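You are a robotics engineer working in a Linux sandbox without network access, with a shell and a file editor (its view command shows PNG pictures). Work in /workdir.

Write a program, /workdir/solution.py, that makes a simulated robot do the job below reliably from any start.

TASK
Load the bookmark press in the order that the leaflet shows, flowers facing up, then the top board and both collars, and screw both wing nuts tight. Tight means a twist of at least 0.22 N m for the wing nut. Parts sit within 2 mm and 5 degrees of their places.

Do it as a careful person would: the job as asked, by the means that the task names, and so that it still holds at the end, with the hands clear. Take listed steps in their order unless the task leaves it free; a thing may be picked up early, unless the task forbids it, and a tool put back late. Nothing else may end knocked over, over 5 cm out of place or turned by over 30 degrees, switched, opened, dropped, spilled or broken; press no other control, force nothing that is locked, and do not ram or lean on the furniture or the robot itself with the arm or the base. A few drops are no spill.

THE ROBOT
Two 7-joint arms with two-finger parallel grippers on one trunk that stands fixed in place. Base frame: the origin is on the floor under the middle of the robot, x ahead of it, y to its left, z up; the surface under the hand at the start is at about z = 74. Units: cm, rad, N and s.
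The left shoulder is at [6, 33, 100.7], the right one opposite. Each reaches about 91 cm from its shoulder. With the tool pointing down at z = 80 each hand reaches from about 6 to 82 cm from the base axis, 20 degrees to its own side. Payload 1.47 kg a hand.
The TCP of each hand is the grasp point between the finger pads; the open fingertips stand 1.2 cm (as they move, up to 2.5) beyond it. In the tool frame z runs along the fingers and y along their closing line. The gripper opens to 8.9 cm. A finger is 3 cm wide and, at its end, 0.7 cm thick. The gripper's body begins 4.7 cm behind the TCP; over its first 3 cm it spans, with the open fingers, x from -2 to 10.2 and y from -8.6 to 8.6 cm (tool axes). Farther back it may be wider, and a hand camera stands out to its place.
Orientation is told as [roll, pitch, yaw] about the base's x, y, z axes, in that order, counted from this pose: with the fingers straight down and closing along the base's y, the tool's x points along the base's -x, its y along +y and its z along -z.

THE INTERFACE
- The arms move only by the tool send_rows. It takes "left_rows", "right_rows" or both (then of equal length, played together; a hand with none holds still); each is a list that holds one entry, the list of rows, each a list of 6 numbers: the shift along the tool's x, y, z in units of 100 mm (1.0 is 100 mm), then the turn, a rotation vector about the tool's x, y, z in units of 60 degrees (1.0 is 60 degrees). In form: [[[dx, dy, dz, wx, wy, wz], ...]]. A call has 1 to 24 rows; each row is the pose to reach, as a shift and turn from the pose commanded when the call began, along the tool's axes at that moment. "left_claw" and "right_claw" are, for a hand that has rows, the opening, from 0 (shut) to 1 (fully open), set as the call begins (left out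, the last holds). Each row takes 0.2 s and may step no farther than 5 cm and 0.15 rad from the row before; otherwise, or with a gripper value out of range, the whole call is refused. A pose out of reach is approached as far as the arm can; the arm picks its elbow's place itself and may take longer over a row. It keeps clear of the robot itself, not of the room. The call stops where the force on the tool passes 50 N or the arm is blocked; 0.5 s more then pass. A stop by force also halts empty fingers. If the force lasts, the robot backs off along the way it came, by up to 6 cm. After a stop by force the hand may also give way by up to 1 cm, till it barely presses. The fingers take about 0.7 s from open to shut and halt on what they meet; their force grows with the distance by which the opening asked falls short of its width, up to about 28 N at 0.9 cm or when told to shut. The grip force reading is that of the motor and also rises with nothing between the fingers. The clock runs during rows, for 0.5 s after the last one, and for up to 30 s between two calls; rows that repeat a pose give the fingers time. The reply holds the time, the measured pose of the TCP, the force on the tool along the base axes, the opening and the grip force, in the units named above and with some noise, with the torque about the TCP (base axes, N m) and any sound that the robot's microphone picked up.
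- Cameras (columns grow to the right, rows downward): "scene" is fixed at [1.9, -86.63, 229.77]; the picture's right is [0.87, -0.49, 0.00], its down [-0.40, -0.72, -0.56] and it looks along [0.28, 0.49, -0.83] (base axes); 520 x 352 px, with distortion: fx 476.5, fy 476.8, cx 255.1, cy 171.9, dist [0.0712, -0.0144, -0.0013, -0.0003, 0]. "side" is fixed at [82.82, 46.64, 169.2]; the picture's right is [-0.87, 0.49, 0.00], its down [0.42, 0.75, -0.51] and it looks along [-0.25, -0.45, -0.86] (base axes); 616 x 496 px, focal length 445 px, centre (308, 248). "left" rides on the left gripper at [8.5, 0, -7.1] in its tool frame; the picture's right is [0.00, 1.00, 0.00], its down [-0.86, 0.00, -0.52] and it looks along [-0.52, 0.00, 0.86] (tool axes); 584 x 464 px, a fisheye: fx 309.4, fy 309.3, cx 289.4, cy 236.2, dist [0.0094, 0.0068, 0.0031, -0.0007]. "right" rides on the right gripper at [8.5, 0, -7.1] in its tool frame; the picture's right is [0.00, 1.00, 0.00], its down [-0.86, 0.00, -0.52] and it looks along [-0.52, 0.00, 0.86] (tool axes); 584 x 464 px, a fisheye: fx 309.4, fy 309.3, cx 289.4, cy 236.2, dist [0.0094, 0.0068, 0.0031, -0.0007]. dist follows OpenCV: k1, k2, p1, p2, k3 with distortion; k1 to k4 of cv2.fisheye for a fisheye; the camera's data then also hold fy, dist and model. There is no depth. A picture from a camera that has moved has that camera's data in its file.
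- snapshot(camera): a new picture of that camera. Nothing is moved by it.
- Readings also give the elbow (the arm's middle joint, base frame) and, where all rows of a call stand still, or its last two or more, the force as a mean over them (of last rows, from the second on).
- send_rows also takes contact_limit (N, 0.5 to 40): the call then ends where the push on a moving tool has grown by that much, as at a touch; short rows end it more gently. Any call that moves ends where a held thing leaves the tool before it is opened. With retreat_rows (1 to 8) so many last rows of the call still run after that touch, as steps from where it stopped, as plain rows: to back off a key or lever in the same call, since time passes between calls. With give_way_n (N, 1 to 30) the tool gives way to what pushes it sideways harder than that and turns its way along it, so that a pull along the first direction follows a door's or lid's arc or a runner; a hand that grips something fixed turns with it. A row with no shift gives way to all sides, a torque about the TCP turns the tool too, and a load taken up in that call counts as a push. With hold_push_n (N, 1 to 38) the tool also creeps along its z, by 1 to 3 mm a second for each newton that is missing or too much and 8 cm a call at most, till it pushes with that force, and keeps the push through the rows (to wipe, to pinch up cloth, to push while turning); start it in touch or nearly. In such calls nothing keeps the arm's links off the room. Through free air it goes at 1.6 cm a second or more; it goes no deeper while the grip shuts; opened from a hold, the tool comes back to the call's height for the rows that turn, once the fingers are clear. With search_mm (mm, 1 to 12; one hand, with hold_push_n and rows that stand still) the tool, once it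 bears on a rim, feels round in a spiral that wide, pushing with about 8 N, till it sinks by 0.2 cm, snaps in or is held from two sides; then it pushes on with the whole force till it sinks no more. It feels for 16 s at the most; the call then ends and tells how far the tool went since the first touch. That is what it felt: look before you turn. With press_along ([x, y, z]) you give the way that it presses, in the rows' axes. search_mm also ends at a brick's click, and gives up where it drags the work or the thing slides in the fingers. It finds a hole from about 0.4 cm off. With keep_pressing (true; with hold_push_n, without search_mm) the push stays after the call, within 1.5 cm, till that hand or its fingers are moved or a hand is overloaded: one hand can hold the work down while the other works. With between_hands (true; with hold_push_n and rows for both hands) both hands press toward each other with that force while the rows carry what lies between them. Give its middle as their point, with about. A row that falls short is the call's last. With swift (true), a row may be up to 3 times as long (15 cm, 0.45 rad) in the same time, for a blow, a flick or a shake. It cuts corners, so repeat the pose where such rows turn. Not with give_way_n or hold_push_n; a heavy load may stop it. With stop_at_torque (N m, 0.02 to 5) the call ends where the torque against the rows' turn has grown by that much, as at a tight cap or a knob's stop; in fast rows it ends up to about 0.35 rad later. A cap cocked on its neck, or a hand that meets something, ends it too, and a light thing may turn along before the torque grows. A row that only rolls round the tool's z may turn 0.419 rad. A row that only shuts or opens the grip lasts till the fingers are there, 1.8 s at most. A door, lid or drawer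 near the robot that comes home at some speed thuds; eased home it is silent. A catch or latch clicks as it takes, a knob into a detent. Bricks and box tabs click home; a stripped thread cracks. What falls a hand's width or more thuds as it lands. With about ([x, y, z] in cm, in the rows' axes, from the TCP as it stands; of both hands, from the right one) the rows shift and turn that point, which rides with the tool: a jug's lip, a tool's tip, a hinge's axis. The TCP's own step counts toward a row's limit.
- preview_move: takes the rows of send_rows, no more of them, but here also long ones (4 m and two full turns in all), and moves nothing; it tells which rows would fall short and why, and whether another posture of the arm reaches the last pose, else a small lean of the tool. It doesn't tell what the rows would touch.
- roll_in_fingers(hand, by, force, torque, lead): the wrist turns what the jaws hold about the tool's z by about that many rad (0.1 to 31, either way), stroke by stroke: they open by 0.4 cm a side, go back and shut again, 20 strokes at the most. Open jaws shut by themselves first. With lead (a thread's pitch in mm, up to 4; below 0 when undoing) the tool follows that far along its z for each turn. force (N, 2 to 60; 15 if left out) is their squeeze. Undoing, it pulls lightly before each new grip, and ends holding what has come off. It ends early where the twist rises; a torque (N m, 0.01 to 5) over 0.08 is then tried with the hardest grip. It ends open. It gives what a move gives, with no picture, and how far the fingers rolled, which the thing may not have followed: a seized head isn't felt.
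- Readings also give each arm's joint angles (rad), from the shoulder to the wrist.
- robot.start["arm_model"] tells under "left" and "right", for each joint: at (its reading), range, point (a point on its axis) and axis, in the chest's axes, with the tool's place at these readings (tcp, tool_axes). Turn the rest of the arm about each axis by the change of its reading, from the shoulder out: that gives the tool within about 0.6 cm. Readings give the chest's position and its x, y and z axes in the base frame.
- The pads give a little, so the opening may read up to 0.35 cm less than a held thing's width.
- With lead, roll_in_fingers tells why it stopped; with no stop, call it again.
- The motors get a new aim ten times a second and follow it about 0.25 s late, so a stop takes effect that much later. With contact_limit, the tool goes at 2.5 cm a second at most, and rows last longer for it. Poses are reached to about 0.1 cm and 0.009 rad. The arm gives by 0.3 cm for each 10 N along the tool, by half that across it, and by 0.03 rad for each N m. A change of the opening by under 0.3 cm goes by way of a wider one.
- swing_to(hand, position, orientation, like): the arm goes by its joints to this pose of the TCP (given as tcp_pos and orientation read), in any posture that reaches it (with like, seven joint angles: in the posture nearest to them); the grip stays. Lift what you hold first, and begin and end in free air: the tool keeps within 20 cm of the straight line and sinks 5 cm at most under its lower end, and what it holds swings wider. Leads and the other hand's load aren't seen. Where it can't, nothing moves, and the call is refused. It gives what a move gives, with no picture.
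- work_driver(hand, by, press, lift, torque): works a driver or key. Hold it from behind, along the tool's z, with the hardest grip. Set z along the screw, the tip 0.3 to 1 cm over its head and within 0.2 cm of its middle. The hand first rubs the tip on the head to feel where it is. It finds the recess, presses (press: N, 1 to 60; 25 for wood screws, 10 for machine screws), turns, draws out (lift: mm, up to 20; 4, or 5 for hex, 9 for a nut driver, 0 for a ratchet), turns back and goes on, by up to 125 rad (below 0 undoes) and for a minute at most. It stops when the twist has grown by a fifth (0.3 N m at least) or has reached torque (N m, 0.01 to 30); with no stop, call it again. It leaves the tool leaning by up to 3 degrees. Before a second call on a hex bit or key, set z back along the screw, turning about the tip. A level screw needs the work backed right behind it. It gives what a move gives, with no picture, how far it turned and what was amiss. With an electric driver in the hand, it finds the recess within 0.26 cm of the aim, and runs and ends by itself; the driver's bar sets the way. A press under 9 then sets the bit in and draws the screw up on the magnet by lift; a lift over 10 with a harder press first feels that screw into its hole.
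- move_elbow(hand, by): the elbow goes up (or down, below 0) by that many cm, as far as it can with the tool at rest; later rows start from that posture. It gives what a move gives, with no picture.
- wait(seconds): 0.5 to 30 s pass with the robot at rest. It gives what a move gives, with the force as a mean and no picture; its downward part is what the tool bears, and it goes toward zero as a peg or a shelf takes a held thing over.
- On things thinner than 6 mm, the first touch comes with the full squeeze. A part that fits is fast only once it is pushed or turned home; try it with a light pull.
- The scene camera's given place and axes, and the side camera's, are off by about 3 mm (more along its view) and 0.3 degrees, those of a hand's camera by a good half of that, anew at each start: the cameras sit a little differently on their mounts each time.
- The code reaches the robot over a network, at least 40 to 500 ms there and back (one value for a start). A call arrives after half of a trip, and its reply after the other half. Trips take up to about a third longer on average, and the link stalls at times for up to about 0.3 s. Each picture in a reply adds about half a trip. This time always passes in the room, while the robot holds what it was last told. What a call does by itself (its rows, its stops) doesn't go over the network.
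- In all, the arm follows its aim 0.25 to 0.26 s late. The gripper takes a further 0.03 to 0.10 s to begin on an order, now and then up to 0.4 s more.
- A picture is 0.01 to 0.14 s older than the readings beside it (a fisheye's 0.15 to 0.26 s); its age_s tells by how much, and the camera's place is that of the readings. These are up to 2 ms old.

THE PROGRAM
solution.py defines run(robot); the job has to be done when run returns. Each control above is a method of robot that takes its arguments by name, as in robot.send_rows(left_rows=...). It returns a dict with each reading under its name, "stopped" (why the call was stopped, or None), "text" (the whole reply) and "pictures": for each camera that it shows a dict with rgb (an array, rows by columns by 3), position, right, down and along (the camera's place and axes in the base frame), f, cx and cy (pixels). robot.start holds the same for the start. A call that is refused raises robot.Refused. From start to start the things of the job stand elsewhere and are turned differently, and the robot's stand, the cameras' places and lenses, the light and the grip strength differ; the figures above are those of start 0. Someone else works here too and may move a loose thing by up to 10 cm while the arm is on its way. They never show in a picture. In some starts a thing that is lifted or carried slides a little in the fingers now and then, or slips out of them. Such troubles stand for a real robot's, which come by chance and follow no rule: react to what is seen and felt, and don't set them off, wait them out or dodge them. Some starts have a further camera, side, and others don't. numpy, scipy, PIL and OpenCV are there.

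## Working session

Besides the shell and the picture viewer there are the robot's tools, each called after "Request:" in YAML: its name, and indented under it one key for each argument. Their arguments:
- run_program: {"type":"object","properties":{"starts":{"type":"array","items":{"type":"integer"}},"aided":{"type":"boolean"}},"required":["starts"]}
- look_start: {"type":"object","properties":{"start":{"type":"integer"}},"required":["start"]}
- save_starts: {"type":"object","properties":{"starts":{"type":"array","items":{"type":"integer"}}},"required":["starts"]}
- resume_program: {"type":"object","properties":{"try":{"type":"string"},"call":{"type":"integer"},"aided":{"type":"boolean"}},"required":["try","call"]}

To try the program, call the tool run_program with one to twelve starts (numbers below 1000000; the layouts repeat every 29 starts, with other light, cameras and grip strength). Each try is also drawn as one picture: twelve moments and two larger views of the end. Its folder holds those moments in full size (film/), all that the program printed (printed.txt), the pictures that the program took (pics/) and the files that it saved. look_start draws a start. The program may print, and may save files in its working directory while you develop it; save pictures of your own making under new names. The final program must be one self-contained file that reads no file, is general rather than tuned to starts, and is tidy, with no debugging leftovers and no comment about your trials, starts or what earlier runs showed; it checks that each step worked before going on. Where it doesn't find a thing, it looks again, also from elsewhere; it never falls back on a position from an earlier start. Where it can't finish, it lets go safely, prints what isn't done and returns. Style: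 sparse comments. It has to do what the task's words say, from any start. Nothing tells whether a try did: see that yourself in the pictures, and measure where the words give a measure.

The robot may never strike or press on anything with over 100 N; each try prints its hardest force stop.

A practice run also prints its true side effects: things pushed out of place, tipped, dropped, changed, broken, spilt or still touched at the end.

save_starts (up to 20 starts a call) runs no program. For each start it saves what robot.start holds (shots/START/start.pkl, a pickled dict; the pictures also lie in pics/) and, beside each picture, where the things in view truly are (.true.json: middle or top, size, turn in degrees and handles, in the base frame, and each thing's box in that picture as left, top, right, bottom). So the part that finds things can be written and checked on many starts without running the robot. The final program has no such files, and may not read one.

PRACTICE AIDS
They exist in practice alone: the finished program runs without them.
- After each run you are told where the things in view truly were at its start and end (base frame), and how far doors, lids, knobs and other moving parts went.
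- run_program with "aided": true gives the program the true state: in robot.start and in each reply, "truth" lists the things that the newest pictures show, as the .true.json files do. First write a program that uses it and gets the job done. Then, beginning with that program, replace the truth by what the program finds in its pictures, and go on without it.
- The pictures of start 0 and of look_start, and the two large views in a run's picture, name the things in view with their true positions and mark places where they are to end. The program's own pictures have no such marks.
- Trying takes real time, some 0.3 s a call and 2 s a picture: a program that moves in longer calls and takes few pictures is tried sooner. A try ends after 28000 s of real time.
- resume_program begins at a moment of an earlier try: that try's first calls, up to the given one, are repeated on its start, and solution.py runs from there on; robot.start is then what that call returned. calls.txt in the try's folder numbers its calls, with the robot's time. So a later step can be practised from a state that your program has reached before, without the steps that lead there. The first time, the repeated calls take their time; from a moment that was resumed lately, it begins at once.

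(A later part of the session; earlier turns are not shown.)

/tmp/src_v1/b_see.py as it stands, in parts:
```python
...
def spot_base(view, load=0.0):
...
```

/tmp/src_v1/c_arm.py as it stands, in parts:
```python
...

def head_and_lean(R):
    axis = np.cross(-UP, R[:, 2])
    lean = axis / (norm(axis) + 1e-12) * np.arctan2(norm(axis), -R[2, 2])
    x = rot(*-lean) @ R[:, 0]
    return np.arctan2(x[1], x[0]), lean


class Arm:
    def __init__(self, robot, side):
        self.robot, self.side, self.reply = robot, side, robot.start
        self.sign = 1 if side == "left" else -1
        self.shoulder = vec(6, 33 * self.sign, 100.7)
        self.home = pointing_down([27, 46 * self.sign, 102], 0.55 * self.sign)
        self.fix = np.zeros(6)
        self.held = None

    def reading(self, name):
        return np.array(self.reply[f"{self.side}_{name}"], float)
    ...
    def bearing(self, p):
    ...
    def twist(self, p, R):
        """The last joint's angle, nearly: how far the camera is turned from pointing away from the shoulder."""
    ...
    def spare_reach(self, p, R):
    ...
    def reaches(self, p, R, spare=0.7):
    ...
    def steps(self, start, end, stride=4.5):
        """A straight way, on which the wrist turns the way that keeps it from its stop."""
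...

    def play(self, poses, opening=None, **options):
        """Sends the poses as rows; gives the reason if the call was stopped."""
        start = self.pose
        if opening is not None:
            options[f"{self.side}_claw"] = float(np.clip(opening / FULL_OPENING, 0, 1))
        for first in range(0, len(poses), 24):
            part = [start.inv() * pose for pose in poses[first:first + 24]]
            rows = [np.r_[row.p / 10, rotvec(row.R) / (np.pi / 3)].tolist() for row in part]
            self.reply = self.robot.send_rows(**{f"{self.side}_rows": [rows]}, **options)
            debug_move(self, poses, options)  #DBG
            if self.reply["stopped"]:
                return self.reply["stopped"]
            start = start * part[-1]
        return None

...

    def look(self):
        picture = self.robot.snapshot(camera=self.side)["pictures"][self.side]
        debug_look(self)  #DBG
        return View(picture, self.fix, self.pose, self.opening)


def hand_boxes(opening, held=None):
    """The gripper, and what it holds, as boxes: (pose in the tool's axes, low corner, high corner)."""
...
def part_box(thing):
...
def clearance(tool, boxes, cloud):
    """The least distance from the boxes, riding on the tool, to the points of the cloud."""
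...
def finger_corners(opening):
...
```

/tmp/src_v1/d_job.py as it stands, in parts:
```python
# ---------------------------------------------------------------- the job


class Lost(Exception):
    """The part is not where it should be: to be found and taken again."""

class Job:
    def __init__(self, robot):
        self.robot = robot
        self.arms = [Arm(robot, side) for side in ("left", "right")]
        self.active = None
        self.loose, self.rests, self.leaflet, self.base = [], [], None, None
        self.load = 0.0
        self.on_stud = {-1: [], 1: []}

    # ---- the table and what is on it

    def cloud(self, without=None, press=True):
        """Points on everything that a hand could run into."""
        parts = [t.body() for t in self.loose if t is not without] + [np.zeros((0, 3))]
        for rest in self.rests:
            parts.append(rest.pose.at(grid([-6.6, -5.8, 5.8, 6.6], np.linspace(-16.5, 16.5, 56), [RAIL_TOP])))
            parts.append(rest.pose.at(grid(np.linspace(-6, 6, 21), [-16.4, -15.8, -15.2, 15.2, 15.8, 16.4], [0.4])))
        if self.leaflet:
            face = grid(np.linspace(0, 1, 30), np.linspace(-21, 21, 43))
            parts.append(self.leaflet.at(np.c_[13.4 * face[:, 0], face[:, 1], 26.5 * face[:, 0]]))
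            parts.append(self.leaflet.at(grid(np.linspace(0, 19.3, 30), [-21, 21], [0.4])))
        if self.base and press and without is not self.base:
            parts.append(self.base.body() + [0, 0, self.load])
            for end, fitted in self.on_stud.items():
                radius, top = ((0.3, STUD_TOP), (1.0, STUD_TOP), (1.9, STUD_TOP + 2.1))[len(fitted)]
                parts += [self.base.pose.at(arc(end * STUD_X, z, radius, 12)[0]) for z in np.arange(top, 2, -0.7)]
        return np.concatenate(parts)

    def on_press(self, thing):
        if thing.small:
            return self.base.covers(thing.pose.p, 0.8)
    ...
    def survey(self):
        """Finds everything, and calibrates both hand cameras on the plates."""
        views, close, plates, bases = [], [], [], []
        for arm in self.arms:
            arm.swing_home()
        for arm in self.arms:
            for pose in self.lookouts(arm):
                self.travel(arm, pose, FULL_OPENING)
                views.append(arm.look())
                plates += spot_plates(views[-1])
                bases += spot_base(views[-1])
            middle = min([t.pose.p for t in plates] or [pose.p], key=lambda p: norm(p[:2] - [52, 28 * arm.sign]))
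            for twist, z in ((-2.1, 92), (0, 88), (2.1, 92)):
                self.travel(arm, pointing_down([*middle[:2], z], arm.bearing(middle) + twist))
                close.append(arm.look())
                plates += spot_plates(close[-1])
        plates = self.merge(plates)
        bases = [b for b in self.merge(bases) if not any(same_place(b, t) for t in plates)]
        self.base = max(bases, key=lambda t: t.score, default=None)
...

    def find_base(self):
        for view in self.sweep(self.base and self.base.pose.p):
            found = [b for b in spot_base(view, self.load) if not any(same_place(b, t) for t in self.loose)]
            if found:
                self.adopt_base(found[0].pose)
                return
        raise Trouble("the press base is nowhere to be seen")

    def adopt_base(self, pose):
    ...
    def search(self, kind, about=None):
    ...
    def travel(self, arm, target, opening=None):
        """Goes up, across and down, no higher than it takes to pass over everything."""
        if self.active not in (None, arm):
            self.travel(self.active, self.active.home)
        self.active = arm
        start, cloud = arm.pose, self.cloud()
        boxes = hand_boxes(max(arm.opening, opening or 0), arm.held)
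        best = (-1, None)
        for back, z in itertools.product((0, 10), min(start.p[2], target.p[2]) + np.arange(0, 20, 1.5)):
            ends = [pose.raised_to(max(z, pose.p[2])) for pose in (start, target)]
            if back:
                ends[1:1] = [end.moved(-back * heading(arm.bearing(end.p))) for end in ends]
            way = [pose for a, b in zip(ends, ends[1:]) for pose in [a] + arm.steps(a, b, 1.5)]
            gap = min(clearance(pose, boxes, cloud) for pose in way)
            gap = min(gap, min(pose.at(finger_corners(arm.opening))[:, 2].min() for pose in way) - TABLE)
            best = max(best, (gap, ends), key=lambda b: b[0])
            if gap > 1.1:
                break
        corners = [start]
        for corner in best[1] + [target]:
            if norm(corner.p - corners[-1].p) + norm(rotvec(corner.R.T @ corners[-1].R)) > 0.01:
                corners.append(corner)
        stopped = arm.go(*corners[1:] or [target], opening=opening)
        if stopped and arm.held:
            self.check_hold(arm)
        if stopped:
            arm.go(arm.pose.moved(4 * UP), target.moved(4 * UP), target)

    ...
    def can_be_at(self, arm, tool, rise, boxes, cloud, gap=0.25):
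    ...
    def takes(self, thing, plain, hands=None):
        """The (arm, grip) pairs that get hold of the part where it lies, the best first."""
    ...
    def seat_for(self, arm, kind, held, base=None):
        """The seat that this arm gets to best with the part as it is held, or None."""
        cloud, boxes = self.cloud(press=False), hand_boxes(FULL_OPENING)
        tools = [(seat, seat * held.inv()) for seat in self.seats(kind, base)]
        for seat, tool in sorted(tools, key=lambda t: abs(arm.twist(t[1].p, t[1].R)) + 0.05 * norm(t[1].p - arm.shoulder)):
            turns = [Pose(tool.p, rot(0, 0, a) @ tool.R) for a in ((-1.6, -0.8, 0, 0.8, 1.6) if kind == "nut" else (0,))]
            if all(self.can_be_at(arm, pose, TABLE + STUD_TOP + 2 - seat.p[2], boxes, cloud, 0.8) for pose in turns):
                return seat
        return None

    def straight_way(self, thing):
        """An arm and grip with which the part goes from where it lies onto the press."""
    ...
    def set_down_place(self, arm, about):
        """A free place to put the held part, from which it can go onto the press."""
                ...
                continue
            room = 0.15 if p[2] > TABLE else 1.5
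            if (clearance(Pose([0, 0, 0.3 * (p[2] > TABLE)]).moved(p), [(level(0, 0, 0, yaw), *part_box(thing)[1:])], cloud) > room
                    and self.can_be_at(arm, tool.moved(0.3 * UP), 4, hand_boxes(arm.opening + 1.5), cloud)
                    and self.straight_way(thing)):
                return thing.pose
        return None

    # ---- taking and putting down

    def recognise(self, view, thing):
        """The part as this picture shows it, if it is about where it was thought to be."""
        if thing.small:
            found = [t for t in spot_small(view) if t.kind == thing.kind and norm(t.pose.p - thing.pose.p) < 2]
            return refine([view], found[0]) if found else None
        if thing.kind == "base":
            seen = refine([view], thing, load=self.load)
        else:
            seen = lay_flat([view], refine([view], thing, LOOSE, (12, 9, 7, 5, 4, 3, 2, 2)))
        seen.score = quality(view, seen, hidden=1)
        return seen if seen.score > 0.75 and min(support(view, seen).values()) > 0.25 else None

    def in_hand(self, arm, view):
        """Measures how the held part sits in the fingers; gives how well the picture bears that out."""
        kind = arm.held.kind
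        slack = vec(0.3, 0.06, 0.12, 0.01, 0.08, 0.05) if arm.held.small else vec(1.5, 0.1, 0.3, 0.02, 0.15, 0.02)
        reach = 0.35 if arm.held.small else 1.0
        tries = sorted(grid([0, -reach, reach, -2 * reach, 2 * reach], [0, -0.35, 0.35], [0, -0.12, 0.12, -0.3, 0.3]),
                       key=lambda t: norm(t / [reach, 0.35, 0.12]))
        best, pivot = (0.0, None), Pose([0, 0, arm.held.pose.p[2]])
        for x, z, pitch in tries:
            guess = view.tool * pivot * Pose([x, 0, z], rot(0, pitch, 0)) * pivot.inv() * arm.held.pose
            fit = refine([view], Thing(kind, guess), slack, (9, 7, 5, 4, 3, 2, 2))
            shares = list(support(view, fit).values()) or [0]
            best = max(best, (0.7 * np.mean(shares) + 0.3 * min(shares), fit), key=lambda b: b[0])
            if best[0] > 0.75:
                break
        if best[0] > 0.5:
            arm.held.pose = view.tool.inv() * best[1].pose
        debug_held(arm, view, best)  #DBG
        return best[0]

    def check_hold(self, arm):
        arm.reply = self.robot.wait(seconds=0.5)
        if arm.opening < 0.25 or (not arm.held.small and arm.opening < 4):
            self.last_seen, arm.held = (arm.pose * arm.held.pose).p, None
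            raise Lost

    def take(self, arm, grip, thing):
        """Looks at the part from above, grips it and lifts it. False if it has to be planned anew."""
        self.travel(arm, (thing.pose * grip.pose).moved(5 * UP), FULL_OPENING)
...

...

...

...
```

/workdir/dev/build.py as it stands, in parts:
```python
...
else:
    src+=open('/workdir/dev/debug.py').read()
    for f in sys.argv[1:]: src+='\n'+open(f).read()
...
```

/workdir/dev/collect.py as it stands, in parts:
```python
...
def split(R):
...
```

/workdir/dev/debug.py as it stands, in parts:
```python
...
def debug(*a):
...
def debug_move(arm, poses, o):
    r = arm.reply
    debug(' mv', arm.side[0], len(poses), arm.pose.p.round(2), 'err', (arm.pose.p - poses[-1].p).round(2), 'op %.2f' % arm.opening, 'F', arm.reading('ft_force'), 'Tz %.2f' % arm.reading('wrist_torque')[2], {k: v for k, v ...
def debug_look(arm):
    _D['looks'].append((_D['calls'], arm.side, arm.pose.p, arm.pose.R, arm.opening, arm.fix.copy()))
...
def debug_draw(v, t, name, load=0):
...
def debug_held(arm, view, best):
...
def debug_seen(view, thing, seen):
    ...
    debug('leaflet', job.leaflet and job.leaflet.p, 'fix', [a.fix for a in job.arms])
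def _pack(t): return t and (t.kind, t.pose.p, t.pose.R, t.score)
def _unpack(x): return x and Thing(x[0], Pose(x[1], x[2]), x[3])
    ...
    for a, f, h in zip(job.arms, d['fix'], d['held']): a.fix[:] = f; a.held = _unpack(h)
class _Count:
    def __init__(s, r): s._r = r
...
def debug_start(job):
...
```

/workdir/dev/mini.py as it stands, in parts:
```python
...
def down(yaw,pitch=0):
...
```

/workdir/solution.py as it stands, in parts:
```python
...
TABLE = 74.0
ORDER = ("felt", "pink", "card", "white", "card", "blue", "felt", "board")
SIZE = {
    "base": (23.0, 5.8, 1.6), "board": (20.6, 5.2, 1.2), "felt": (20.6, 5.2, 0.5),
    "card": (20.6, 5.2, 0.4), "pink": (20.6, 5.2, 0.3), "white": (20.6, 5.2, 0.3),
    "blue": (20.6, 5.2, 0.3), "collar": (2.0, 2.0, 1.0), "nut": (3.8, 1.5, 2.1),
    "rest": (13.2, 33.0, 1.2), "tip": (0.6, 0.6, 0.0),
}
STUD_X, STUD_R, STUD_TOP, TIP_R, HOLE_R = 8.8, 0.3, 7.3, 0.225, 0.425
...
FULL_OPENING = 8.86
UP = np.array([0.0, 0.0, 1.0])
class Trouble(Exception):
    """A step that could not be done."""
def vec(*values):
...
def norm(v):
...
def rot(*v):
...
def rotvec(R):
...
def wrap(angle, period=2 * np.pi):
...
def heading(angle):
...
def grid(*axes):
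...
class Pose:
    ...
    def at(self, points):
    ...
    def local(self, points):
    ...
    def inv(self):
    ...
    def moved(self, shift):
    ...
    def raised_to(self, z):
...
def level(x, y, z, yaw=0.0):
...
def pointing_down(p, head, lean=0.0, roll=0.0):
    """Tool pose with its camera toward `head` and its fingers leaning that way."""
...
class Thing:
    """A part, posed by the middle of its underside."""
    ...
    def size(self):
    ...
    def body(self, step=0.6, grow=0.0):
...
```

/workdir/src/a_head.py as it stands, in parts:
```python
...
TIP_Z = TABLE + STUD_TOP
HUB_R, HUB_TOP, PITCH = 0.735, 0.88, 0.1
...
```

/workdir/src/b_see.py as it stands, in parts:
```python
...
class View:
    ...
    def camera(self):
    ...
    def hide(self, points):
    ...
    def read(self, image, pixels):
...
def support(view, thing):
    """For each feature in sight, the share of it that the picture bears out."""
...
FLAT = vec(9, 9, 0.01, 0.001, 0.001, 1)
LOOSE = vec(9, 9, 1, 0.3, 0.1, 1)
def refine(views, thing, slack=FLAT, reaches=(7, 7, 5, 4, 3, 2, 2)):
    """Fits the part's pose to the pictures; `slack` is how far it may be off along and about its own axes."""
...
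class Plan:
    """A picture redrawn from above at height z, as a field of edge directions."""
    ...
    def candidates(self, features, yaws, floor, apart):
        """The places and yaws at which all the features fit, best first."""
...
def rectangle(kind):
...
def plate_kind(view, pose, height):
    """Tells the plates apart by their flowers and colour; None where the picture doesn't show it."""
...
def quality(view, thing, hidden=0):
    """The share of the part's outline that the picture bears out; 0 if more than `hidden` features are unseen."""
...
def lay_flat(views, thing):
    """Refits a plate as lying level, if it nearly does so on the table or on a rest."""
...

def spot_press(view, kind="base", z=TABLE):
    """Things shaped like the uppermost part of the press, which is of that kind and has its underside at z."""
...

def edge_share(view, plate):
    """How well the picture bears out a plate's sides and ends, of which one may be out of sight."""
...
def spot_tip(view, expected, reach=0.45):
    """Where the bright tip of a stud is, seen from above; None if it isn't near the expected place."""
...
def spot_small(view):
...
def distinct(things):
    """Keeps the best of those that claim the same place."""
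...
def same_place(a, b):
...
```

View /workdir/view/a.png

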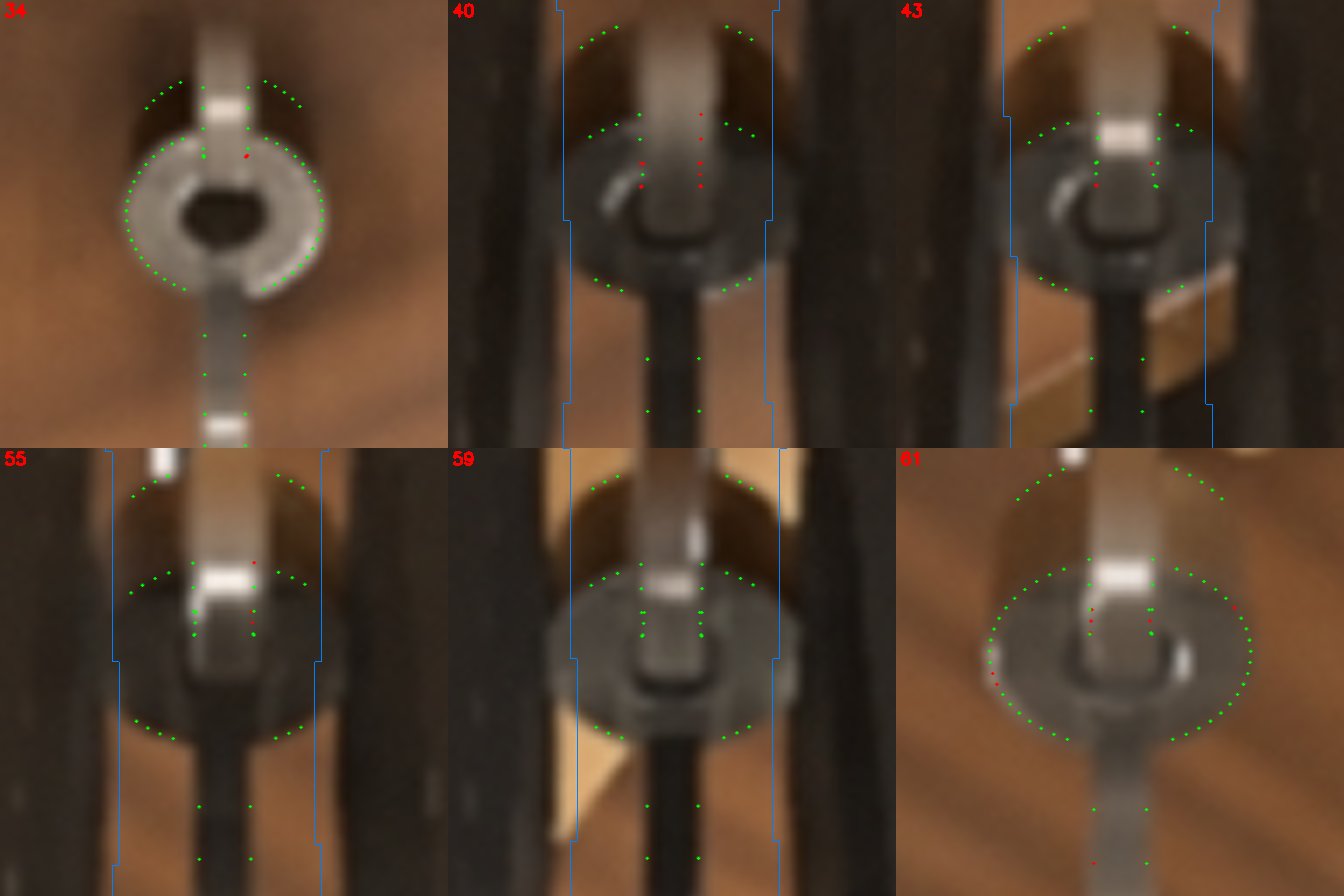

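```bash
cd /workdir; python - <<'E'
s=open('src/b_see.py').read()
a=s.index("def spot_press("); b=s.index("def edge_share(")
s=s[:a]+'''def looks_like(view, plate):
    """False if the face is that of another kind of plate. Bare wood and card look alike, and at times felt."""
    alike = {"base": ("card",), "card": ("felt",), "felt": ("card",)}.get(plate.kind, ())
    return plate_kind(view, plate.pose, plate.size[2]) in (plate.kind, None, *alike)


def spot_press(view, kind="base", z=TABLE):
    """The press, by its uppermost part, which is of that kind and has its underside at z."""
    plan, found = Plan(view, z + SIZE[kind][2], 0.3, 0.07), []
    for _, p, yaw in plan.candidates(rectangle(kind), np.arange(60) * np.pi / 60, 0.24, 2.5):
        top = refine([view], Thing(kind, level(*p[:2], z, yaw)), FLAT, (5, 4, 3, 3, 2, 2))
        studs = 1.0 if kind == "board" else quality(view, Thing("studs", top.pose.raised_to(TABLE)), 1)
        top.score = (2 * edge_share(view, top) + studs) / 3
        if top.score > 0.75 and looks_like(view, top):
            found.append(top)
    return distinct(found)


'''+s[b:]
open('src/b_see.py','w').write(s)

s=open('src/c_arm.py').read()
s=s.replace('''        self.fix = np.zeros(6)
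        self.held = None
''','''        self.fix = np.zeros(6)
        self.aim = self.pose
        self.held, self.held_width = None, 0.0
''')
a=s.index("    def play(self"); b=s.index("    def look(self")
s=s[:a]+'''    def follow(self, aim):
        """Keeps track of the commanded pose, from which rows count. The readings scatter about it."""
        off = self.pose.p - aim.p
        share = np.where(abs(off) > 0.3, 1.0, 0.25)
        if self.reply["stopped"]:
            share[2] = 1.0
        turned = norm(rotvec(self.pose.R @ aim.R.T)) > 0.012
        self.aim = Pose(aim.p + share * off, self.pose.R if turned else aim.R)

    def play(self, poses, opening=None, **options):
        """Sends the poses as rows; gives the reason if the call was stopped."""
        if opening is not None:
            options[f"{self.side}_claw"] = float(np.clip(opening / FULL_OPENING, 0, 1))
        for first in range(0, len(poses), 24):
            part = poses[first:first + 24]
            rows = [np.r_[row.p / 10, rotvec(row.R) / (np.pi / 3)].tolist() for row in (self.aim.inv() * p for p in part)]
            self.reply = self.robot.send_rows(**{f"{self.side}_rows": [rows]}, **options)
            debug_move(self, part, options)  #DBG
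            self.follow(part[-1])
            if "hold_push_n" in options:
                self.aim = self.aim.raised_to(self.pose.p[2] - GIVE * self.reading("ft_force")[2])
            stopped = self.reply["stopped"]
            if self.held and (stopped or self.opening < 0.7 * self.held_width):
                self.check_hold()
            if stopped:
                return stopped
        return None

    def rest(self, seconds=0.5):
        self.reply = self.robot.wait(seconds=seconds)

    def check_hold(self):
        self.rest()
        if self.opening < (0.15 if self.held.small else 4):
            where, self.held = (self.pose * self.held.pose).p, None
            raise Lost(where)

    def go(self, *corners, opening=None, stride=4.5, **options):
        poses = [self.aim]
        for corner in corners:
            poses += self.steps(poses[-1], corner, stride) + [corner]
        return self.play(poses[1:], opening, **options)

    def rise(self, height, **options):
        return self.go(self.aim.moved(height * UP), **options)

    def feel_to(self, *corners, limit=4.0):
        """Moves slowly and stops at a touch."""
        return self.go(*corners, stride=0.4, contact_limit=limit)

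    def set_jaws(self, opening):
        self.play([self.aim] * 4, opening)

    def let_go(self, opening):
        self.held = None
        self.set_jaws(opening)

    def swing_home(self):
        euler = Rotation.from_matrix(self.home.R @ np.diag([-1.0, 1, -1])).as_euler("xyz")
        self.reply = self.robot.swing_to(hand=self.side, position=self.home.p.tolist(), orientation=euler.tolist(),
                                         like=[-0.55, 0, 0, 2, 0, 1.2, 0])
        self.follow(self.home)

'''+s[b:]
s=s.replace('''def head_and_lean(R):''','''GIVE = 0.03


def head_and_lean(R):''')
open('src/c_arm.py','w').write(s)

s=open('src/d_job.py').read()
head=s[s.index("class Job:"):s.index("    # ---- taking and putting down")]
head=head.replace('''        self.load = 0.0
''','''        self.layers = []
''')
head=head.replace('''    # ---- the table and what is on it
''','''    # ---- the table and what is on it

    @property
    def load(self):
        return sum(SIZE[kind][2] for kind in self.layers)

    def lid(self):
        """The uppermost flat part of the press."""
        kind = (["base"] + self.layers)[-1]
        return Thing(kind, self.base.pose.raised_to(TABLE + SIZE["base"][2] + self.load - SIZE[kind][2]))

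    def tip(self, end):
        return self.base.pose.at([end * STUD_X, 0, STUD_TOP])
''')
head=head.replace('''        if self.base and press and without is not self.base:
            parts.append(self.base.body() + [0, 0, self.load])
''','''        if self.base and press:
            if without is not self.base:
                parts.append(self.base.body() + [0, 0, self.load])
''')
head=head.replace("bases += spot_base(views[-1])","bases += spot_press(views[-1])")
head=head.replace('''            found = [b for b in spot_base(view, self.load) if not any(same_place(b, t) for t in self.loose)]
            if found:
                self.adopt_base(found[0].pose)
                return
''','''            if self.spot_base(view):
                return
''')
head=head.replace('''    def find_base(self):''','''    def spot_base(self, view):
        top = (self.lid().kind, self.lid().pose.p[2]) if self.base else ()
        found = [t for t in spot_press(view, *top) if not any(same_place(t, other) for other in self.loose)]
        if found:
            self.adopt_base(found[0].pose)
        return bool(found)

    def find_base(self):''')
head=head.replace('''        if stopped and arm.held:
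            self.check_hold(arm)
''','').replace("start, cloud = arm.pose, self.cloud()","start, cloud = arm.aim, self.cloud()").replace("arm.go(arm.pose.moved(4 * UP), target.moved(4 * UP), target)","arm.go(arm.aim.moved(4 * UP), target.moved(4 * UP), target)")
head=head.replace("TABLE + STUD_TOP + 2 - seat.p[2]","TIP_Z + 1.5 - seat.p[2]")
tail='''    # ---- taking and putting down

    def recognise(self, view, thing):
        """The part as this picture shows it, if it is about where it was thought to be."""
        if thing.small:
            found = [t for t in spot_small(view) if t.kind == thing.kind and norm(t.pose.p - thing.pose.p) < 2]
            return refine([view], found[0]) if found else None
        if thing is self.base:
            return self.base if self.sight_press(view) else None
        seen = lay_flat([view], refine([view], thing, LOOSE, (12, 9, 7, 5, 4, 3, 2, 2)))
        return seen if quality(view, seen, hidden=1) > 0.75 and min(support(view, seen).values()) > 0.25 else None

    def plate_in_hand(self, arm, view):
        """Measures how the held plate sits in the fingers. False if the picture doesn't show it there."""
        tries = grid([0, -1, 1, -2, 2], [0, -0.35, 0.35], [0, -0.12, 0.12, -0.3, 0.3])
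        best, pivot = (0.0, None), Pose([0, 0, arm.held.pose.p[2]])
        for x, z, pitch in sorted(tries, key=lambda t: norm(t / [1, 0.35, 0.12])):
            guess = view.tool * pivot * Pose([x, 0, z], rot(0, pitch, 0)) * pivot.inv() * arm.held.pose
            fit = refine([view], Thing(arm.held.kind, guess), vec(1.5, 0.1, 0.3, 0.002, 0.15, 0.02), (9, 7, 5, 4, 3, 2, 2))
            shares = list(support(view, fit).values()) or [0]
            best = max(best, (0.7 * np.mean(shares) + 0.3 * min(shares), fit), key=lambda b: b[0])
            if best[0] > 0.75:
                break
        if best[0] > 0.5:
            arm.held.pose = view.tool.inv() * best[1].pose
        debug_held(arm, view, best)  #DBG
        return best[0] > 0.5

    def small_in_hand(self, arm, view, tolerance):
        """Measures where the held collar or nut sits. False if it has slid, for one picture can't tell which way."""
        guess = Thing(arm.held.kind, view.tool * arm.held.pose)
        fit = refine([view], guess, vec(0.3, 0.3, 0.005, 0.001, 0.001, 0.1), (6, 5, 4, 3, 2, 2))
        steady = norm(fit.pose.p - guess.pose.p) < tolerance and support(view, fit).get(0, 0) > 0.6
        debug("small", fit.kind, arm.held.pose.p, (view.tool.inv() * fit.pose).p, support(view, fit), steady)  #DBG
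        if steady:
            arm.held.pose = view.tool.inv() * fit.pose
        else:  #DBG
            debug_draw(view, fit, "small")  #DBG
        return steady

    def in_hand(self, arm, view, tolerance=0.12):
        seen = self.small_in_hand(arm, view, tolerance) if arm.held.small else self.plate_in_hand(arm, view)
        if not seen:
            arm.check_hold()
        return seen

    def grasp(self, arm, grip, thing):
        """Looks at the part from above and shuts the fingers on it. False if it has to be planned anew."""
        before = thing.pose
        self.travel(arm, (before * grip.pose).moved(5 * UP), FULL_OPENING)
        view = arm.look()
        seen = self.recognise(view, thing)
        debug_seen(view, thing, seen)  #DBG
        if not seen:
            self.loose = [t for t in self.loose if t is not thing]
            raise Lost(before.p)
        yaw = before.yaw + (0 if thing.kind == "collar" else wrap(seen.pose.yaw - before.yaw, np.pi))
        thing.pose = seen.pose * level(0, 0, 0, yaw - seen.pose.yaw)
        change = before.inv() * thing.pose
        if norm(change.p) > 0.5 or norm(rotvec(change.R)) > (0.2 if thing.small else 0.05):
            return False
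        tool = thing.pose * grip.pose
        arm.go(tool.moved((thing.size[2] + 1.2) * UP), opening=grip.opening, stride=1.5)
        if not (arm.feel_to(tool) and arm.pose.p[2] > tool.p[2] + 0.25):
            arm.set_jaws(0)
            if 0.8 * grip.width - 0.3 < arm.opening < grip.width + (3 if grip.skew else 0.4):
                return True
            arm.set_jaws(grip.opening)
        arm.go(tool.moved(5 * UP))
        return False

    def lift(self, arm, thing):
        """Lifts the part that the fingers have just shut on; a plate has then turned square to them."""
        held = arm.pose.inv() * thing.pose
        if not thing.small:
            bite = Pose([0, 0, held.p[2]])
            square = Pose([0, 0, 0], rot(*np.cross(held.R[:, 1], [0, np.sign(held.R[1, 1]), 0])))
            for _ in range(3):
                held = bite * square * bite.inv() * held
                square.R = rot(*np.cross(held.R[:, 1], [0, np.sign(held.R[1, 1]), 0]))
            held.p[1] = 0
        arm.held, arm.held_width = Thing(thing.kind, held), arm.opening
        self.loose = [t for t in self.loose if t is not thing]
        if thing.small:
            self.in_hand(arm, arm.look(), 0.35)
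        arm.rise(2.5, stride=1.0)
        if not thing.small:
            self.in_hand(arm, arm.look())

    def set_down(self, arm, place):
        self.travel(arm, (place * arm.held.pose.inv()).moved(2 * UP))
        if not arm.held.small:
            self.in_hand(arm, arm.look())
        tool = place * arm.held.pose.inv()
        arm.go(tool.moved(1.5 * UP))
        arm.feel_to(tool.moved(-0.1 * UP), limit=3)
        self.loose.append(Thing(arm.held.kind, place, 1.0))
        arm.let_go(arm.opening + 1.5)
        arm.rise(4, stride=2)

    def restage(self, arm):
        """Puts the held part down for a new grip."""
        place = self.set_down_place(arm, (arm.pose * arm.held.pose).p)
        debug("restage", place and place.p)  #DBG
        if not place:
            raise Trouble(f"there is no room to put the {arm.held.kind} down for a new grip")
        self.set_down(arm, place)

    def fetch(self, kind):
        """Ends with such a part in a hand that can fit it, after putting it down nearer if need be."""
        for _ in range(10):
            parts = sorted((t for t in self.loose if t.kind == kind), key=lambda t: -t.score)[:2]
            if not parts:
                self.search(kind)
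                continue
            plans = [(*way, t) for t in parts for way in [self.straight_way(t)] if way]
            straight = bool(plans)
            plans = plans or [(*way, t) for t in parts for way in itertools.islice(self.takes(t, False), 1)]
            if not plans:
                raise Trouble(f"the {kind} lies where no grip gets it")
            arm, grip, thing = min(plans, key=lambda plan: plan[1].cost + 0.3 * (plan[0] is not self.active))
            debug("fetch", kind, thing.pose.p, arm.side, straight, "cost", grip.cost, "skew", grip.skew, grip.pose.p)  #DBG
            if self.grasp(arm, grip, thing):
                self.lift(arm, thing)
                if straight:
                    return arm
                self.restage(arm)
        raise Trouble(f"the {kind} could not be gripped")

    # ---- the press

    def stud_reach(self, base):
        """The reach to spare for a hand upright over the farther stud."""
        tools = [pointing_down(base.at([end * STUD_X, 0, STUD_TOP + 4.3]), 0) for end in (-1, 1)]
        return min(max(arm.spare_reach(tool.p, tool.R) for arm in self.arms) for tool in tools)

    def draw_press_near(self):
        """Slides the press a little toward the robot if a stud is out of reach."""
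        for _ in range(4):
            if self.stud_reach(self.base.pose) > 1.2:
                return
            cloud, start = self.cloud(press=False), self.base.pose
            goals = [level(*start.p + far * heading(way), start.yaw + turn) for far, way, turn in
                     grid([1, 2, 3, 4, 6, 9], np.arange(16) * np.pi / 8, np.linspace(-0.3, 0.3, 7))]
            goals.sort(key=lambda g: norm(g.p - start.p) + 8 * abs(wrap(g.yaw - start.yaw)))
            goal = next((g for g in goals if self.stud_reach(g) > 2
                         and clearance(g, [part_box(Thing("base", Pose([0, 0, 0])))], cloud) > 0.5), None)
            way = goal and next(((arm, grip) for arm, grip in self.takes(self.base, False) if not grip.skew
                                 and self.can_be_at(arm, goal * grip.pose, 5, hand_boxes(FULL_OPENING), cloud)), None)
            if not way:
                break
            arm, grip = way
            debug("draw", start.p, start.yaw, goal.p, goal.yaw, arm.side, grip.cost, grip.pose.p)  #DBG
            if self.grasp(arm, grip, self.base):
                arm.go(goal * self.base.pose.inv() * arm.aim, stride=0.5)
                arm.set_jaws(FULL_OPENING)
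                self.adopt_base(goal)
                arm.rise(8)
                self.locate_press(arm)
        raise Trouble("the studs are out of reach")

    def sight_tip(self, view, end):
        tip = spot_tip(view, self.tip(end))
        if tip is not None:
            self.base.pose = self.base.pose.moved(tip - self.tip(end))
        return tip is not None

    def sight_press(self, view):
        """Measures the press anew, first by its uppermost part and then by its studs. False if it isn't there."""
        lid = refine([view], self.lid(), FLAT, (9, 7, 5, 4, 3, 2, 2))
        debug("lid", lid.kind, self.lid().pose.local(lid.pose.p), wrap(lid.pose.yaw - self.base.pose.yaw), support(view, lid), plate_kind(view, lid.pose, lid.size[2]))  #DBG
        if edge_share(view, lid) < 0.6 or not looks_like(view, lid):
            debug_draw(view, lid, "lid")  #DBG
            return False
        before = self.base.pose  #DBG
        ends = [[-STUD_X, 0, 0], [STUD_X, 0, 0]]
        if norm(lid.pose.at(ends) - self.lid().pose.at(ends)).max() > 0.25:
            self.adopt_base(lid.pose)
        near = np.sign(self.base.pose.local(view.camera.p)[0])
        if norm((view.camera.p - self.tip(near))[:2]) < 4:
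            self.sight_tip(view, near)
        if not self.on_stud[-1] + self.on_stud[1]:
            studs = refine([view], Thing("studs", self.base.pose), vec(0.1, 0.1, 0.005, 0.001, 0.001, 0.01), (4, 3, 3, 2, 2))
            debug("studs", before.local(studs.pose.at(ends)) - ends, support(view, studs))  #DBG
            self.adopt_base(studs.pose)
        return True

    def overlook(self, arm, aside=0.0):
        """A picture along the press with the camera over one of its studs."""
        poses = [pointing_down(self.base.pose.at([0, side * aside, STUD_TOP + 4.5]) - 20 * lean * heading(arm.bearing(self.tip(0))),
                               self.base.pose.yaw + turn)
                 for lean in (0, 0.2, 0.4) for side in (-1, 1) for turn in (0, np.pi)]
        pose = min(poses, key=lambda p: 99 * (not arm.reaches(p.p, p.R)) + norm(p.p - arm.aim.p) + 9 * norm(p.R - arm.aim.R).sum())
        self.travel(arm, pose, None if arm.held else FULL_OPENING)
        view = arm.look()
        if arm.held:
            view.hide((view.tool * arm.held.pose).at(Thing(arm.held.kind, Pose([0, 0, 0])).body(9, 0.2)))
        return view

    def locate_press(self, arm):
        """Looks at the press, past any part in the hand, and searches for it if it has been moved."""
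        view = self.overlook(arm, 9.0 if arm.held and not arm.held.small else 0.0)
        if self.sight_press(view):
            return
        if not self.spot_base(view):
            if arm.held:
                self.restage(arm)
            self.find_base()

    # ---- plates

    def stack(self, arm):
        """Slips the held plate over the studs and lets it go on the stack."""
        kind = arm.held.kind
        for attempt in range(4):
            seat = arm.held and self.seat_for(arm, kind, arm.held.pose)
            if not seat:
                break
            on_base = self.base.pose.inv() * seat
            self.travel(arm, seat.raised_to(TIP_Z + 0.9) * arm.held.pose.inv())
            view = arm.look()
            if not self.in_hand(arm, view):
                break
            if not self.sight_tip(view, np.sign(self.base.pose.local(view.camera.p)[0])) and not attempt:
                self.locate_press(arm)
                continue
            seat = self.base.pose * on_base
            if self.thread_on(arm, seat):
                arm.let_go(6.8)
                return self.landed(arm, kind)
            self.locate_press(arm)
        if arm.held:
            self.restage(arm)
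        return False

    def thread_on(self, arm, seat):
        """Lowers the plate down the studs. False, with the plate clear of them, if it catches."""
        before = arm.held.pose
        over, entered = (seat.raised_to(TIP_Z + gap) * before.inv() for gap in (0.5, -1.5))
        if norm((over.p - arm.aim.p)[:2]) + 9 * norm(rotvec(over.R @ arm.aim.R.T)) > 0.3:
            arm.go(over.moved(0.3 * UP), stride=1)
        caught = arm.feel_to(over, entered, limit=2.5)
        self.in_hand(arm, arm.look())
        change = before.inv() * arm.held.pose
        if caught or norm(rotvec(change.R)) > 0.04 or abs(change.p[2]) > 0.5:
            debug("caught", (arm.pose * arm.held.pose).p[2] - TIP_Z, change.p, rotvec(change.R))  #DBG
            arm.go(over.moved(1.5 * UP), stride=1)
            return False
        lowest = min(arm.pose.at(finger_corners(arm.opening))[:, 2].min() - 0.1, (arm.pose * arm.held.pose).p[2])
        arm.feel_to(arm.aim.moved((seat.p[2] - lowest) * UP))
        return True

    def landed(self, arm, kind):
        """Whether such a plate is now seen on top of the stack."""
        self.layers.append(kind)
        if any(self.sight_press(self.overlook(arm, aside)) for aside in (0, 4)):
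            return True
        self.layers.pop()
        return False

    # ---- collars and nuts

    def over_stud(self, arm, end, twist=None):
        """Finds the stud with the camera right above it. Gives the tool's pose with the part resting on its tip."""
        def on_tip(twist):
            R = pointing_down(self.tip(end), arm.bearing(self.tip(end)) + twist).R
            return Pose(self.tip(end) - R @ arm.held.pose.p, R)

        for _ in range(3):
            if not arm.held or not self.can_fit(arm, end):
                break
            self.travel(arm, on_tip(0).moved(1.3 * UP - 7.5 * on_tip(0).R[:, 0]))
            view = arm.look()
            if not self.in_hand(arm, view):
                break
            if self.sight_tip(view, end):
                arm.go(on_tip(twist).moved(1.3 * UP), on_tip(twist).moved(0.5 * UP), stride=2)
                return on_tip(twist) if self.in_hand(arm, arm.look()) else None
            self.locate_press(arm)
        return None

    def can_fit(self, arm, end):
        tool = pointing_down(self.tip(end) + 4 * UP, arm.bearing(self.tip(end)))
        return arm.reaches(tool.p, tool.R, 0.3)

    def free_stud(self, arm):
        """The stud that the held part is to go on."""
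        seat = self.seat_for(arm, arm.held.kind, arm.held.pose)
        return int(np.sign(self.base.pose.local(seat.p)[0]))

    def fit_collar(self, arm):
        end = self.free_stud(arm)
        for attempt in range(4):
            on_tip = self.over_stud(arm, end, 0.0)
            if not on_tip:
                break
            depth = TIP_Z - self.lid().pose.p[2] - SIZE["board"][2]
            seated = on_tip.moved(-(depth + 0.1) * UP)
            if arm.feel_to(on_tip.moved(0.3 * UP), seated, limit=3) and arm.pose.p[2] > on_tip.p[2] - 0.3:
                debug("collar caught", arm.pose.p - on_tip.p)  #DBG
                arm.play([arm.aim] * 3, hold_push_n=3, search_mm=2.5)
                debug("searched", arm.pose.p - on_tip.p, arm.reply["text"][:300])  #DBG
                if arm.pose.p[2] < on_tip.p[2] - 0.15:
                    arm.feel_to(arm.aim.raised_to(seated.p[2]), limit=3)
            debug("collar z", arm.pose.p - seated.p)  #DBG
            if arm.pose.p[2] < seated.p[2] + 0.6:
                arm.let_go(4)
                arm.rise(4)
                return self.collar_landed(arm.look(), end)
            arm.go(on_tip.moved(1.3 * UP), stride=1)
        if arm.held:
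            self.restage(arm)
        return False

    def collar_landed(self, view, end):
        seat = self.lid().pose * Pose([end * STUD_X, 0, SIZE["board"][2]])
        collar = refine([view], Thing("collar", seat), FLAT, (5, 4, 3, 2, 2))
        debug("collar landed", collar.pose.p - seat.p, support(view, collar))  #DBG
        if norm(collar.pose.p - seat.p) > 0.3 or support(view, collar).get(0, 0) < 0.6:
            debug_draw(view, collar, "collar")  #DBG
            return False
        self.on_stud[end].append("collar")
        return True

    def turn(self, arm, angle, step, pause=0, opening=None, **options):
        """Rolls the upright hand clockwise, as seen from above."""
        count = int(np.ceil(abs(angle) / step))
        poses = [Pose(arm.aim.p, rot(0, 0, -angle * (i + 1) / count) @ arm.aim.R) for i in range(count)]
        return arm.play([arm.aim] * pause + poses, opening, **options)

    def fit_nut(self, arm):
        """Starts the held nut on a stud: it has caught when half a turn draws it down."""
        end = self.free_stud(arm)
        for attempt in range(4):
            on_tip = self.over_stud(arm, end, np.pi / 2)
            if not on_tip:
                break
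            arm.feel_to(on_tip.moved(0.3 * UP), on_tip.moved(-0.5 * UP), limit=3)
            debug("nut touch", arm.pose.p - on_tip.p)  #DBG
            self.turn(arm, np.pi, 0.14, hold_push_n=4, stop_at_torque=0.15)
            sunk = on_tip.p[2] - arm.pose.p[2]
            debug("nut sunk", sunk, arm.pose.p - on_tip.p)  #DBG
            if 0.13 < sunk < 0.6:
                self.on_stud[end].append("nut")
                nut, arm.held = Thing("nut", arm.pose * arm.held.pose), None
                self.screw_down(arm, end, nut)
                return True
            self.turn(arm, -np.pi, 0.14)
            arm.go(on_tip.moved(1.3 * UP), stride=1)
        if arm.held:
            self.restage(arm)
        return False

    def install(self, kind):
        for _ in range(6):
            try:
                self.draw_press_near()
                arm = self.fetch(kind)
                if {"collar": self.fit_collar, "nut": self.fit_nut}.get(kind, self.stack)(arm):
                    debug("DONE", kind)  #DBG
                    return
            except Lost as lost:
                debug("LOST", kind, lost.args[0])  #DBG
                self.search(kind, lost.args[0])
        raise Trouble(f"the {kind} would not go on")


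def run(robot):
    job = debug_start(Job(robot))
    try:
        job.survey()
        for kind in ORDER + ("collar", "collar", "nut", "nut"):
            job.install(kind)
    except Trouble as trouble:
        print("Not done:", trouble)
'''
open('src/d_job.py','w').write("# ---------------------------------------------------------------- the job\n\n\n"+head+tail)
E
cat > dev/x_tight.py <<'E'
def screw_down(self, arm, end, nut):
    """experiment"""
    def regrip(depth_z):
        tw = arm.twist(arm.aim.p, arm.aim.R)
        self.turn(arm, -np.pi, 0.41, 3, 5.0)
        view = arm.look()
        guess = Thing('nut', level(*nut.pose.p, arm.pose.yaw))
        fit = refine([view], guess, vec(.3, .3, .005, .001, .001, .3), (7, 6, 5, 4, 3, 2, 2))
        free = refine([view], fit, vec(.3, .3, .3, .001, .001, .3), (3, 2, 2))
        debug('nutfit', fit.pose.p, arm.pose.local(fit.pose.p), 'dyaw', wrap(fit.pose.yaw - arm.pose.yaw, np.pi), 'zfree', free.pose.p[2], support(view, fit))
        lid = refine([view], self.lid(), FLAT, (9, 7, 5, 4, 3, 2, 2)); debug('lidyaw', np.degrees(lid.pose.yaw), lid.pose.p, support(view, lid)); self.adopt_base(lid.pose)
        nut.pose = fit.pose
        yaw = arm.aim.yaw + wrap(fit.pose.yaw - arm.pose.yaw, np.pi)
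        arm.go(pointing_down(fit.pose.p + (2.53 + depth_z) * UP, yaw))
    for k in range(24):
        regrip(0.35)
        a = arm.pose.yaw
        st = self.turn(arm, np.pi, 0.15, 3, 0, hold_push_n=8, stop_at_torque=0.08)
        turned = (a - arm.pose.yaw + .3) % (2 * np.pi) - .3
        nut.pose = nut.pose.moved(-PITCH * turned / 2 / np.pi * UP)
        debug('STROKE', k, 'turned', turned, 'z', nut.pose.p[2], 'grip z', arm.pose.p[2] - nut.pose.p[2])
        if st and turned < 3.1 and arm.reading('wrist_torque')[2] > .06: break
    arm.rest(); debug('torque', arm.reading('wrist_torque'), arm.reading('ft_force')); arm.look()
    limit = 0.45 if len(self.on_stud[-end]) == 1 else 1.2
    for k in range(30):
        if arm.twist(arm.aim.p, arm.aim.R) < -1.8:
            regrip(0.35); arm.set_jaws(0)
        self.turn(arm, 0.15, 0.03, 4 * (k == 0), hold_push_n=25)
        arm.rest(); view = arm.look(); lid = refine([view], self.lid(), FLAT, (9, 7, 5, 4, 3, 2, 2)); self.adopt_base(lid.pose)
        debug('TIGHT', k, 'tw', arm.twist(arm.pose.p, arm.pose.R), 'T', arm.reading('wrist_torque'), arm.reading('ft_force'), 'z', arm.pose.p[2], 'op', arm.opening, 'lid', np.degrees(lid.pose.yaw))
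        if abs(arm.reading('wrist_torque')[2]) > limit: break
    arm.set_jaws(5); arm.rise(5); self.locate_press(arm)
Job.screw_down = screw_down
E
python - <<'E'
s=open('/workdir/dev/debug.py').read()
a=s.index("def _pack("); b=s.index("class _Count")
s=s[:a]+s[b:]
s=s.replace("[l for l in r['text'].split('\\n') if 'sound' in l or 'heard' in l] or ''","{k: v for k, v in r.items() if 'sound' in k or 'hear' in k} or [l for l in r['text'].split('\\n') if 'sound' in l or 'heard' in l] or ''")
open('/workdir/dev/debug.py','w').write(s)
E
python dev/build.py dev/x_tight.py; python -m pyflakes solution.py 2>/dev/null | head
```

```text
1456 lines
```

Request:
run_program:
  starts: [0,8,17]

```text
start 0: the program crashed; ended at 915 s after 500 calls; force stops 0; side effects: none; picture: runs/013_start0/film.png
truly, at the start (base frame, cm): press base middle [45.9, 0.6, 77.6], turned -161.0 degrees; felt pad middle [66.6, 26.7, 75.4], turned -99.0 degrees; pink blotter middle [51.1, -30.3, 75.3], turned -81.0 degrees; corrugated card middle [50.4, 29.4, 75.4], turned -99.0 degrees; white blotter middle [58.5, 28.1, 75.3], turned -99.0 degrees; corrugated card middle [59.2, -29.0, 75.4], turned -81.0 degrees; blue blotter middle [43.0, -31.6, 75.3], turned -81.0 degrees; felt pad middle [67.3, -27.6, 75.4], turned -81.0 degrees; top board middle [74.7, 25.4, 75.8], turned -99.0 degrees; brass collar middle [88.3, 27.1, 74.5], turned -155.0 degrees; brass collar middle [60.9, -2.5, 74.5], turned 4.0 degrees; wing nut middle [77.2, 3.5, 75.0], turned 58.0 degrees; wing nut middle [71.4, 8.8, 75.0], turned -34.0 degrees; layer rest middle [62.5, 27.4, 74.6], turned -99.0 degrees; layer rest middle [55.1, -29.6, 74.6], turned -81.0 degrees
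truly, at the end (base frame, cm): press base middle [46.3, -0.5, 77.6], turned -162.0 degrees; felt pad middle [46.3, -0.4, 78.0], turned -163.0 degrees; pink blotter middle [46.2, -0.6, 76.2], turned 18.0 degrees; corrugated card middle [46.2, -0.5, 77.3], turned -162.0 degrees; white blotter middle [46.3, -0.5, 76.9], turned -162.0 degrees; corrugated card middle [46.2, -0.5, 76.6], turned 18.0 degrees; blue blotter middle [46.2, -0.5, 77.6], turned 18.0 degrees; felt pad middle [46.3, -0.5, 75.8], turned 18.0 degrees; top board middle [46.3, -0.5, 78.9], turned -163.0 degrees; brass collar middle [54.6, 2.1, 80.0], turned 171.0 degrees; brass collar middle [38.0, -3.2, 80.0], turned 174.0 degrees; wing nut middle [77.2, 3.5, 75.0], turned 58.0 degrees; wing nut middle [37.9, -3.1, 81.5], turned 1.0 degrees; layer rest middle [55.1, -29.6, 74.6], turned -81.0 degrees; layer rest middle [62.5, 27.4, 74.6], turned -99.0 degrees
Traceback (most recent call last):
  File "solution.py", line 1375, in run
    job.install(kind)
    ~~~~~~~~~~~^^^^^^
  File "solution.py", line 1360, in install
    arm = self.fetch(kind)
  File "solution.py", line 1125, in fetch
    if self.grasp(arm, grip, thing):
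       ~~~~~~~~~~^^^^^^^^^^^^^^^^^^
  File "solution.py", line 1052, in grasp
    self.travel(arm, (before * grip.pose).moved(5 * UP), FULL_OPENING)
    ~~~~~~~~~~~^^^^^^^^^^^^^^^^^^^^^^^^^^^^^^^^^^^^^^^^^^^^^^^^^^^^^^^
  File "solution.py", line 910, in travel
    self.travel(self.active, self.active.home)
    ~~~~~~~~~~~^^^^^^^^^^^^^^^^^^^^^^^^^^^^^^^
  File "solution.py", line 929, in travel
    stopped = arm.go(*corners[1:] or [target], opening=opening)
  File "solution.py", line 651, in go
    return self.play(poses[1:], opening, **options)
           ~~~~~~~~~^^^^^^^^^^^^^^^^^^^^^^^^^^^^^^^
  File "solution.py", line 626, in play
    self.reply = self.robot.send_rows(**{f"{self.side}_rows": [rows]}, **options)
                 ~~~~~~~~~~~~~~~~~~~~^^^^^^^^^^^^^^^^^^^^^^^^^^^^^^^^^^^^^^^^^^^^
  File "solution.py", line 1417, in f
    r = a(*p, **kw); _D['calls'] += 1; return r
Refused: row 1 steps farther than a row can; nothing moved

start 8: the program ran to its end; ended at 448 s after 285 calls; force stops 0; side effects: none; picture: runs/013_start8/film.png
truly, at the start (base frame, cm): press base middle [35.6, -5.5, 77.6], turned 178.0 degrees; felt pad middle [63.9, 21.7, 75.4], turned -95.0 degrees; pink blotter middle [50.4, -37.3, 75.3], turned -86.0 degrees; corrugated card middle [47.5, 23.0, 75.4], turned -95.0 degrees; white blotter middle [55.7, 22.3, 75.3], turned -95.0 degrees; corrugated card middle [58.6, -36.8, 75.4], turned -86.0 degrees; blue blotter middle [42.3, -37.8, 75.3], turned -86.0 degrees; felt pad middle [66.8, -36.3, 75.4], turned -86.0 degrees; top board middle [72.1, 21.0, 75.8], turned -95.0 degrees; brass collar middle [60.5, -9.3, 74.5], turned -161.0 degrees; brass collar middle [50.1, -14.5, 74.5], turned -33.0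 degrees; wing nut middle [68.4, -1.3, 75.0], turned 23.0 degrees; wing nut middle [54.9, -1.3, 75.0], turned 141.0 degrees; layer rest middle [54.5, -37.0, 74.6], turned -86.0 degrees; layer rest middle [59.8, 22.0, 74.6], turned -95.0 degrees
truly, at the end (base frame, cm): press base middle [35.6, -5.6, 77.6], turned 178.0 degrees; felt pad middle [35.6, -5.7, 78.0], turned -2.0 degrees; pink blotter middle [35.6, -5.7, 76.2], turned -2.0 degrees; corrugated card middle [35.5, -5.6, 77.2], turned 178.0 degrees; white blotter middle [35.7, -5.7, 76.9], turned -2.0 degrees; corrugated card middle [35.5, -5.6, 76.6], turned -2.0 degrees; blue blotter middle [35.6, -5.6, 77.6], turned -2.0 degrees; felt pad middle [35.5, -5.6, 75.8], turned -2.0 degrees; top board middle [35.7, -5.7, 78.8], turned -2.0 degrees; brass collar middle [60.5, -9.3, 74.5], turned -161.0 degrees; brass collar middle [50.1, -14.5, 74.5], turned -33.0 degrees; wing nut middle [68.4, -1.3, 75.0], turned 23.0 degrees; wing nut middle [54.3, -1.8, 75.0], turned 146.0 degrees; layer rest middle [59.8, 22.0, 74.6], turned -95.0 degrees; leaflet middle [89.1, -9.0, 87.3], turned -90.0 degrees; layer rest middle [54.5, -37.0, 74.6], turned -86.0 degrees
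Not done: the collar could not be gripped

start 17: the program ran to its end; ended at 744 s after 461 calls; force stops 0; side effects: none; picture: runs/013_start17/film.png
truly, at the start (base frame, cm): press base middle [65.8, 6.8, 77.6], turned -43.0 degrees; felt pad middle [57.8, 30.4, 75.4], turned -100.0 degrees; pink blotter middle [57.3, -21.0, 75.3], turned -92.0 degrees; corrugated card middle [41.7, 33.3, 75.4], turned -100.0 degrees; white blotter middle [49.8, 31.8, 75.3], turned -100.0 degrees; corrugated card middle [65.5, -21.2, 75.4], turned -92.0 degrees; blue blotter middle [49.1, -20.7, 75.3], turned -92.0 degrees; felt pad middle [73.7, -21.4, 75.4], turned -92.0 degrees; top board middle [65.9, 28.9, 75.8], turned -100.0 degrees; brass collar middle [34.9, 3.0, 74.5], turned 172.0 degrees; brass collar middle [64.6, -6.2, 74.5], turned -148.0 degrees; wing nut middle [39.8, 14.9, 75.0], turned -168.0 degrees; wing nut middle [50.1, 10.1, 75.0], turned 26.0 degrees; layer rest middle [53.8, 31.1, 74.6], turned -100.0 degrees; layer rest middle [61.4, -21.1, 74.6], turned -92.0 degrees
truly, at the end (base frame, cm): press base middle [61.6, 9.0, 77.6], turned -44.0 degrees; felt pad middle [61.6, 8.9, 78.0], turned 136.0 degrees; pink blotter middle [61.6, 9.0, 76.2], turned 136.0 degrees; corrugated card middle [61.6, 9.0, 77.2], turned 136.0 degrees; white blotter middle [61.6, 8.9, 76.9], turned 136.0 degrees; corrugated card middle [61.5, 9.0, 76.6], turned 137.0 degrees; blue blotter middle [61.6, 8.9, 77.6], turned 136.0 degrees; felt pad middle [61.6, 8.9, 75.8], turned 136.0 degrees; top board middle [61.7, 8.9, 78.8], turned 137.0 degrees; brass collar middle [50.2, 21.0, 74.5], turned -37.0 degrees; brass collar middle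 [55.3, 15.0, 79.9], turned -133.0 degrees; wing nut middle [39.8, 14.9, 75.0], turned -168.0 degrees; wing nut middle [50.1, 10.1, 75.0], turned 26.0 degrees; layer rest middle [53.8, 31.1, 74.6], turned -100.0 degrees; leaflet middle [89.7, 4.9, 87.3], turned -90.0 degrees; layer rest middle [61.4, -21.1, 74.6], turned -92.0 degrees
Not done: the collar would not go on
```

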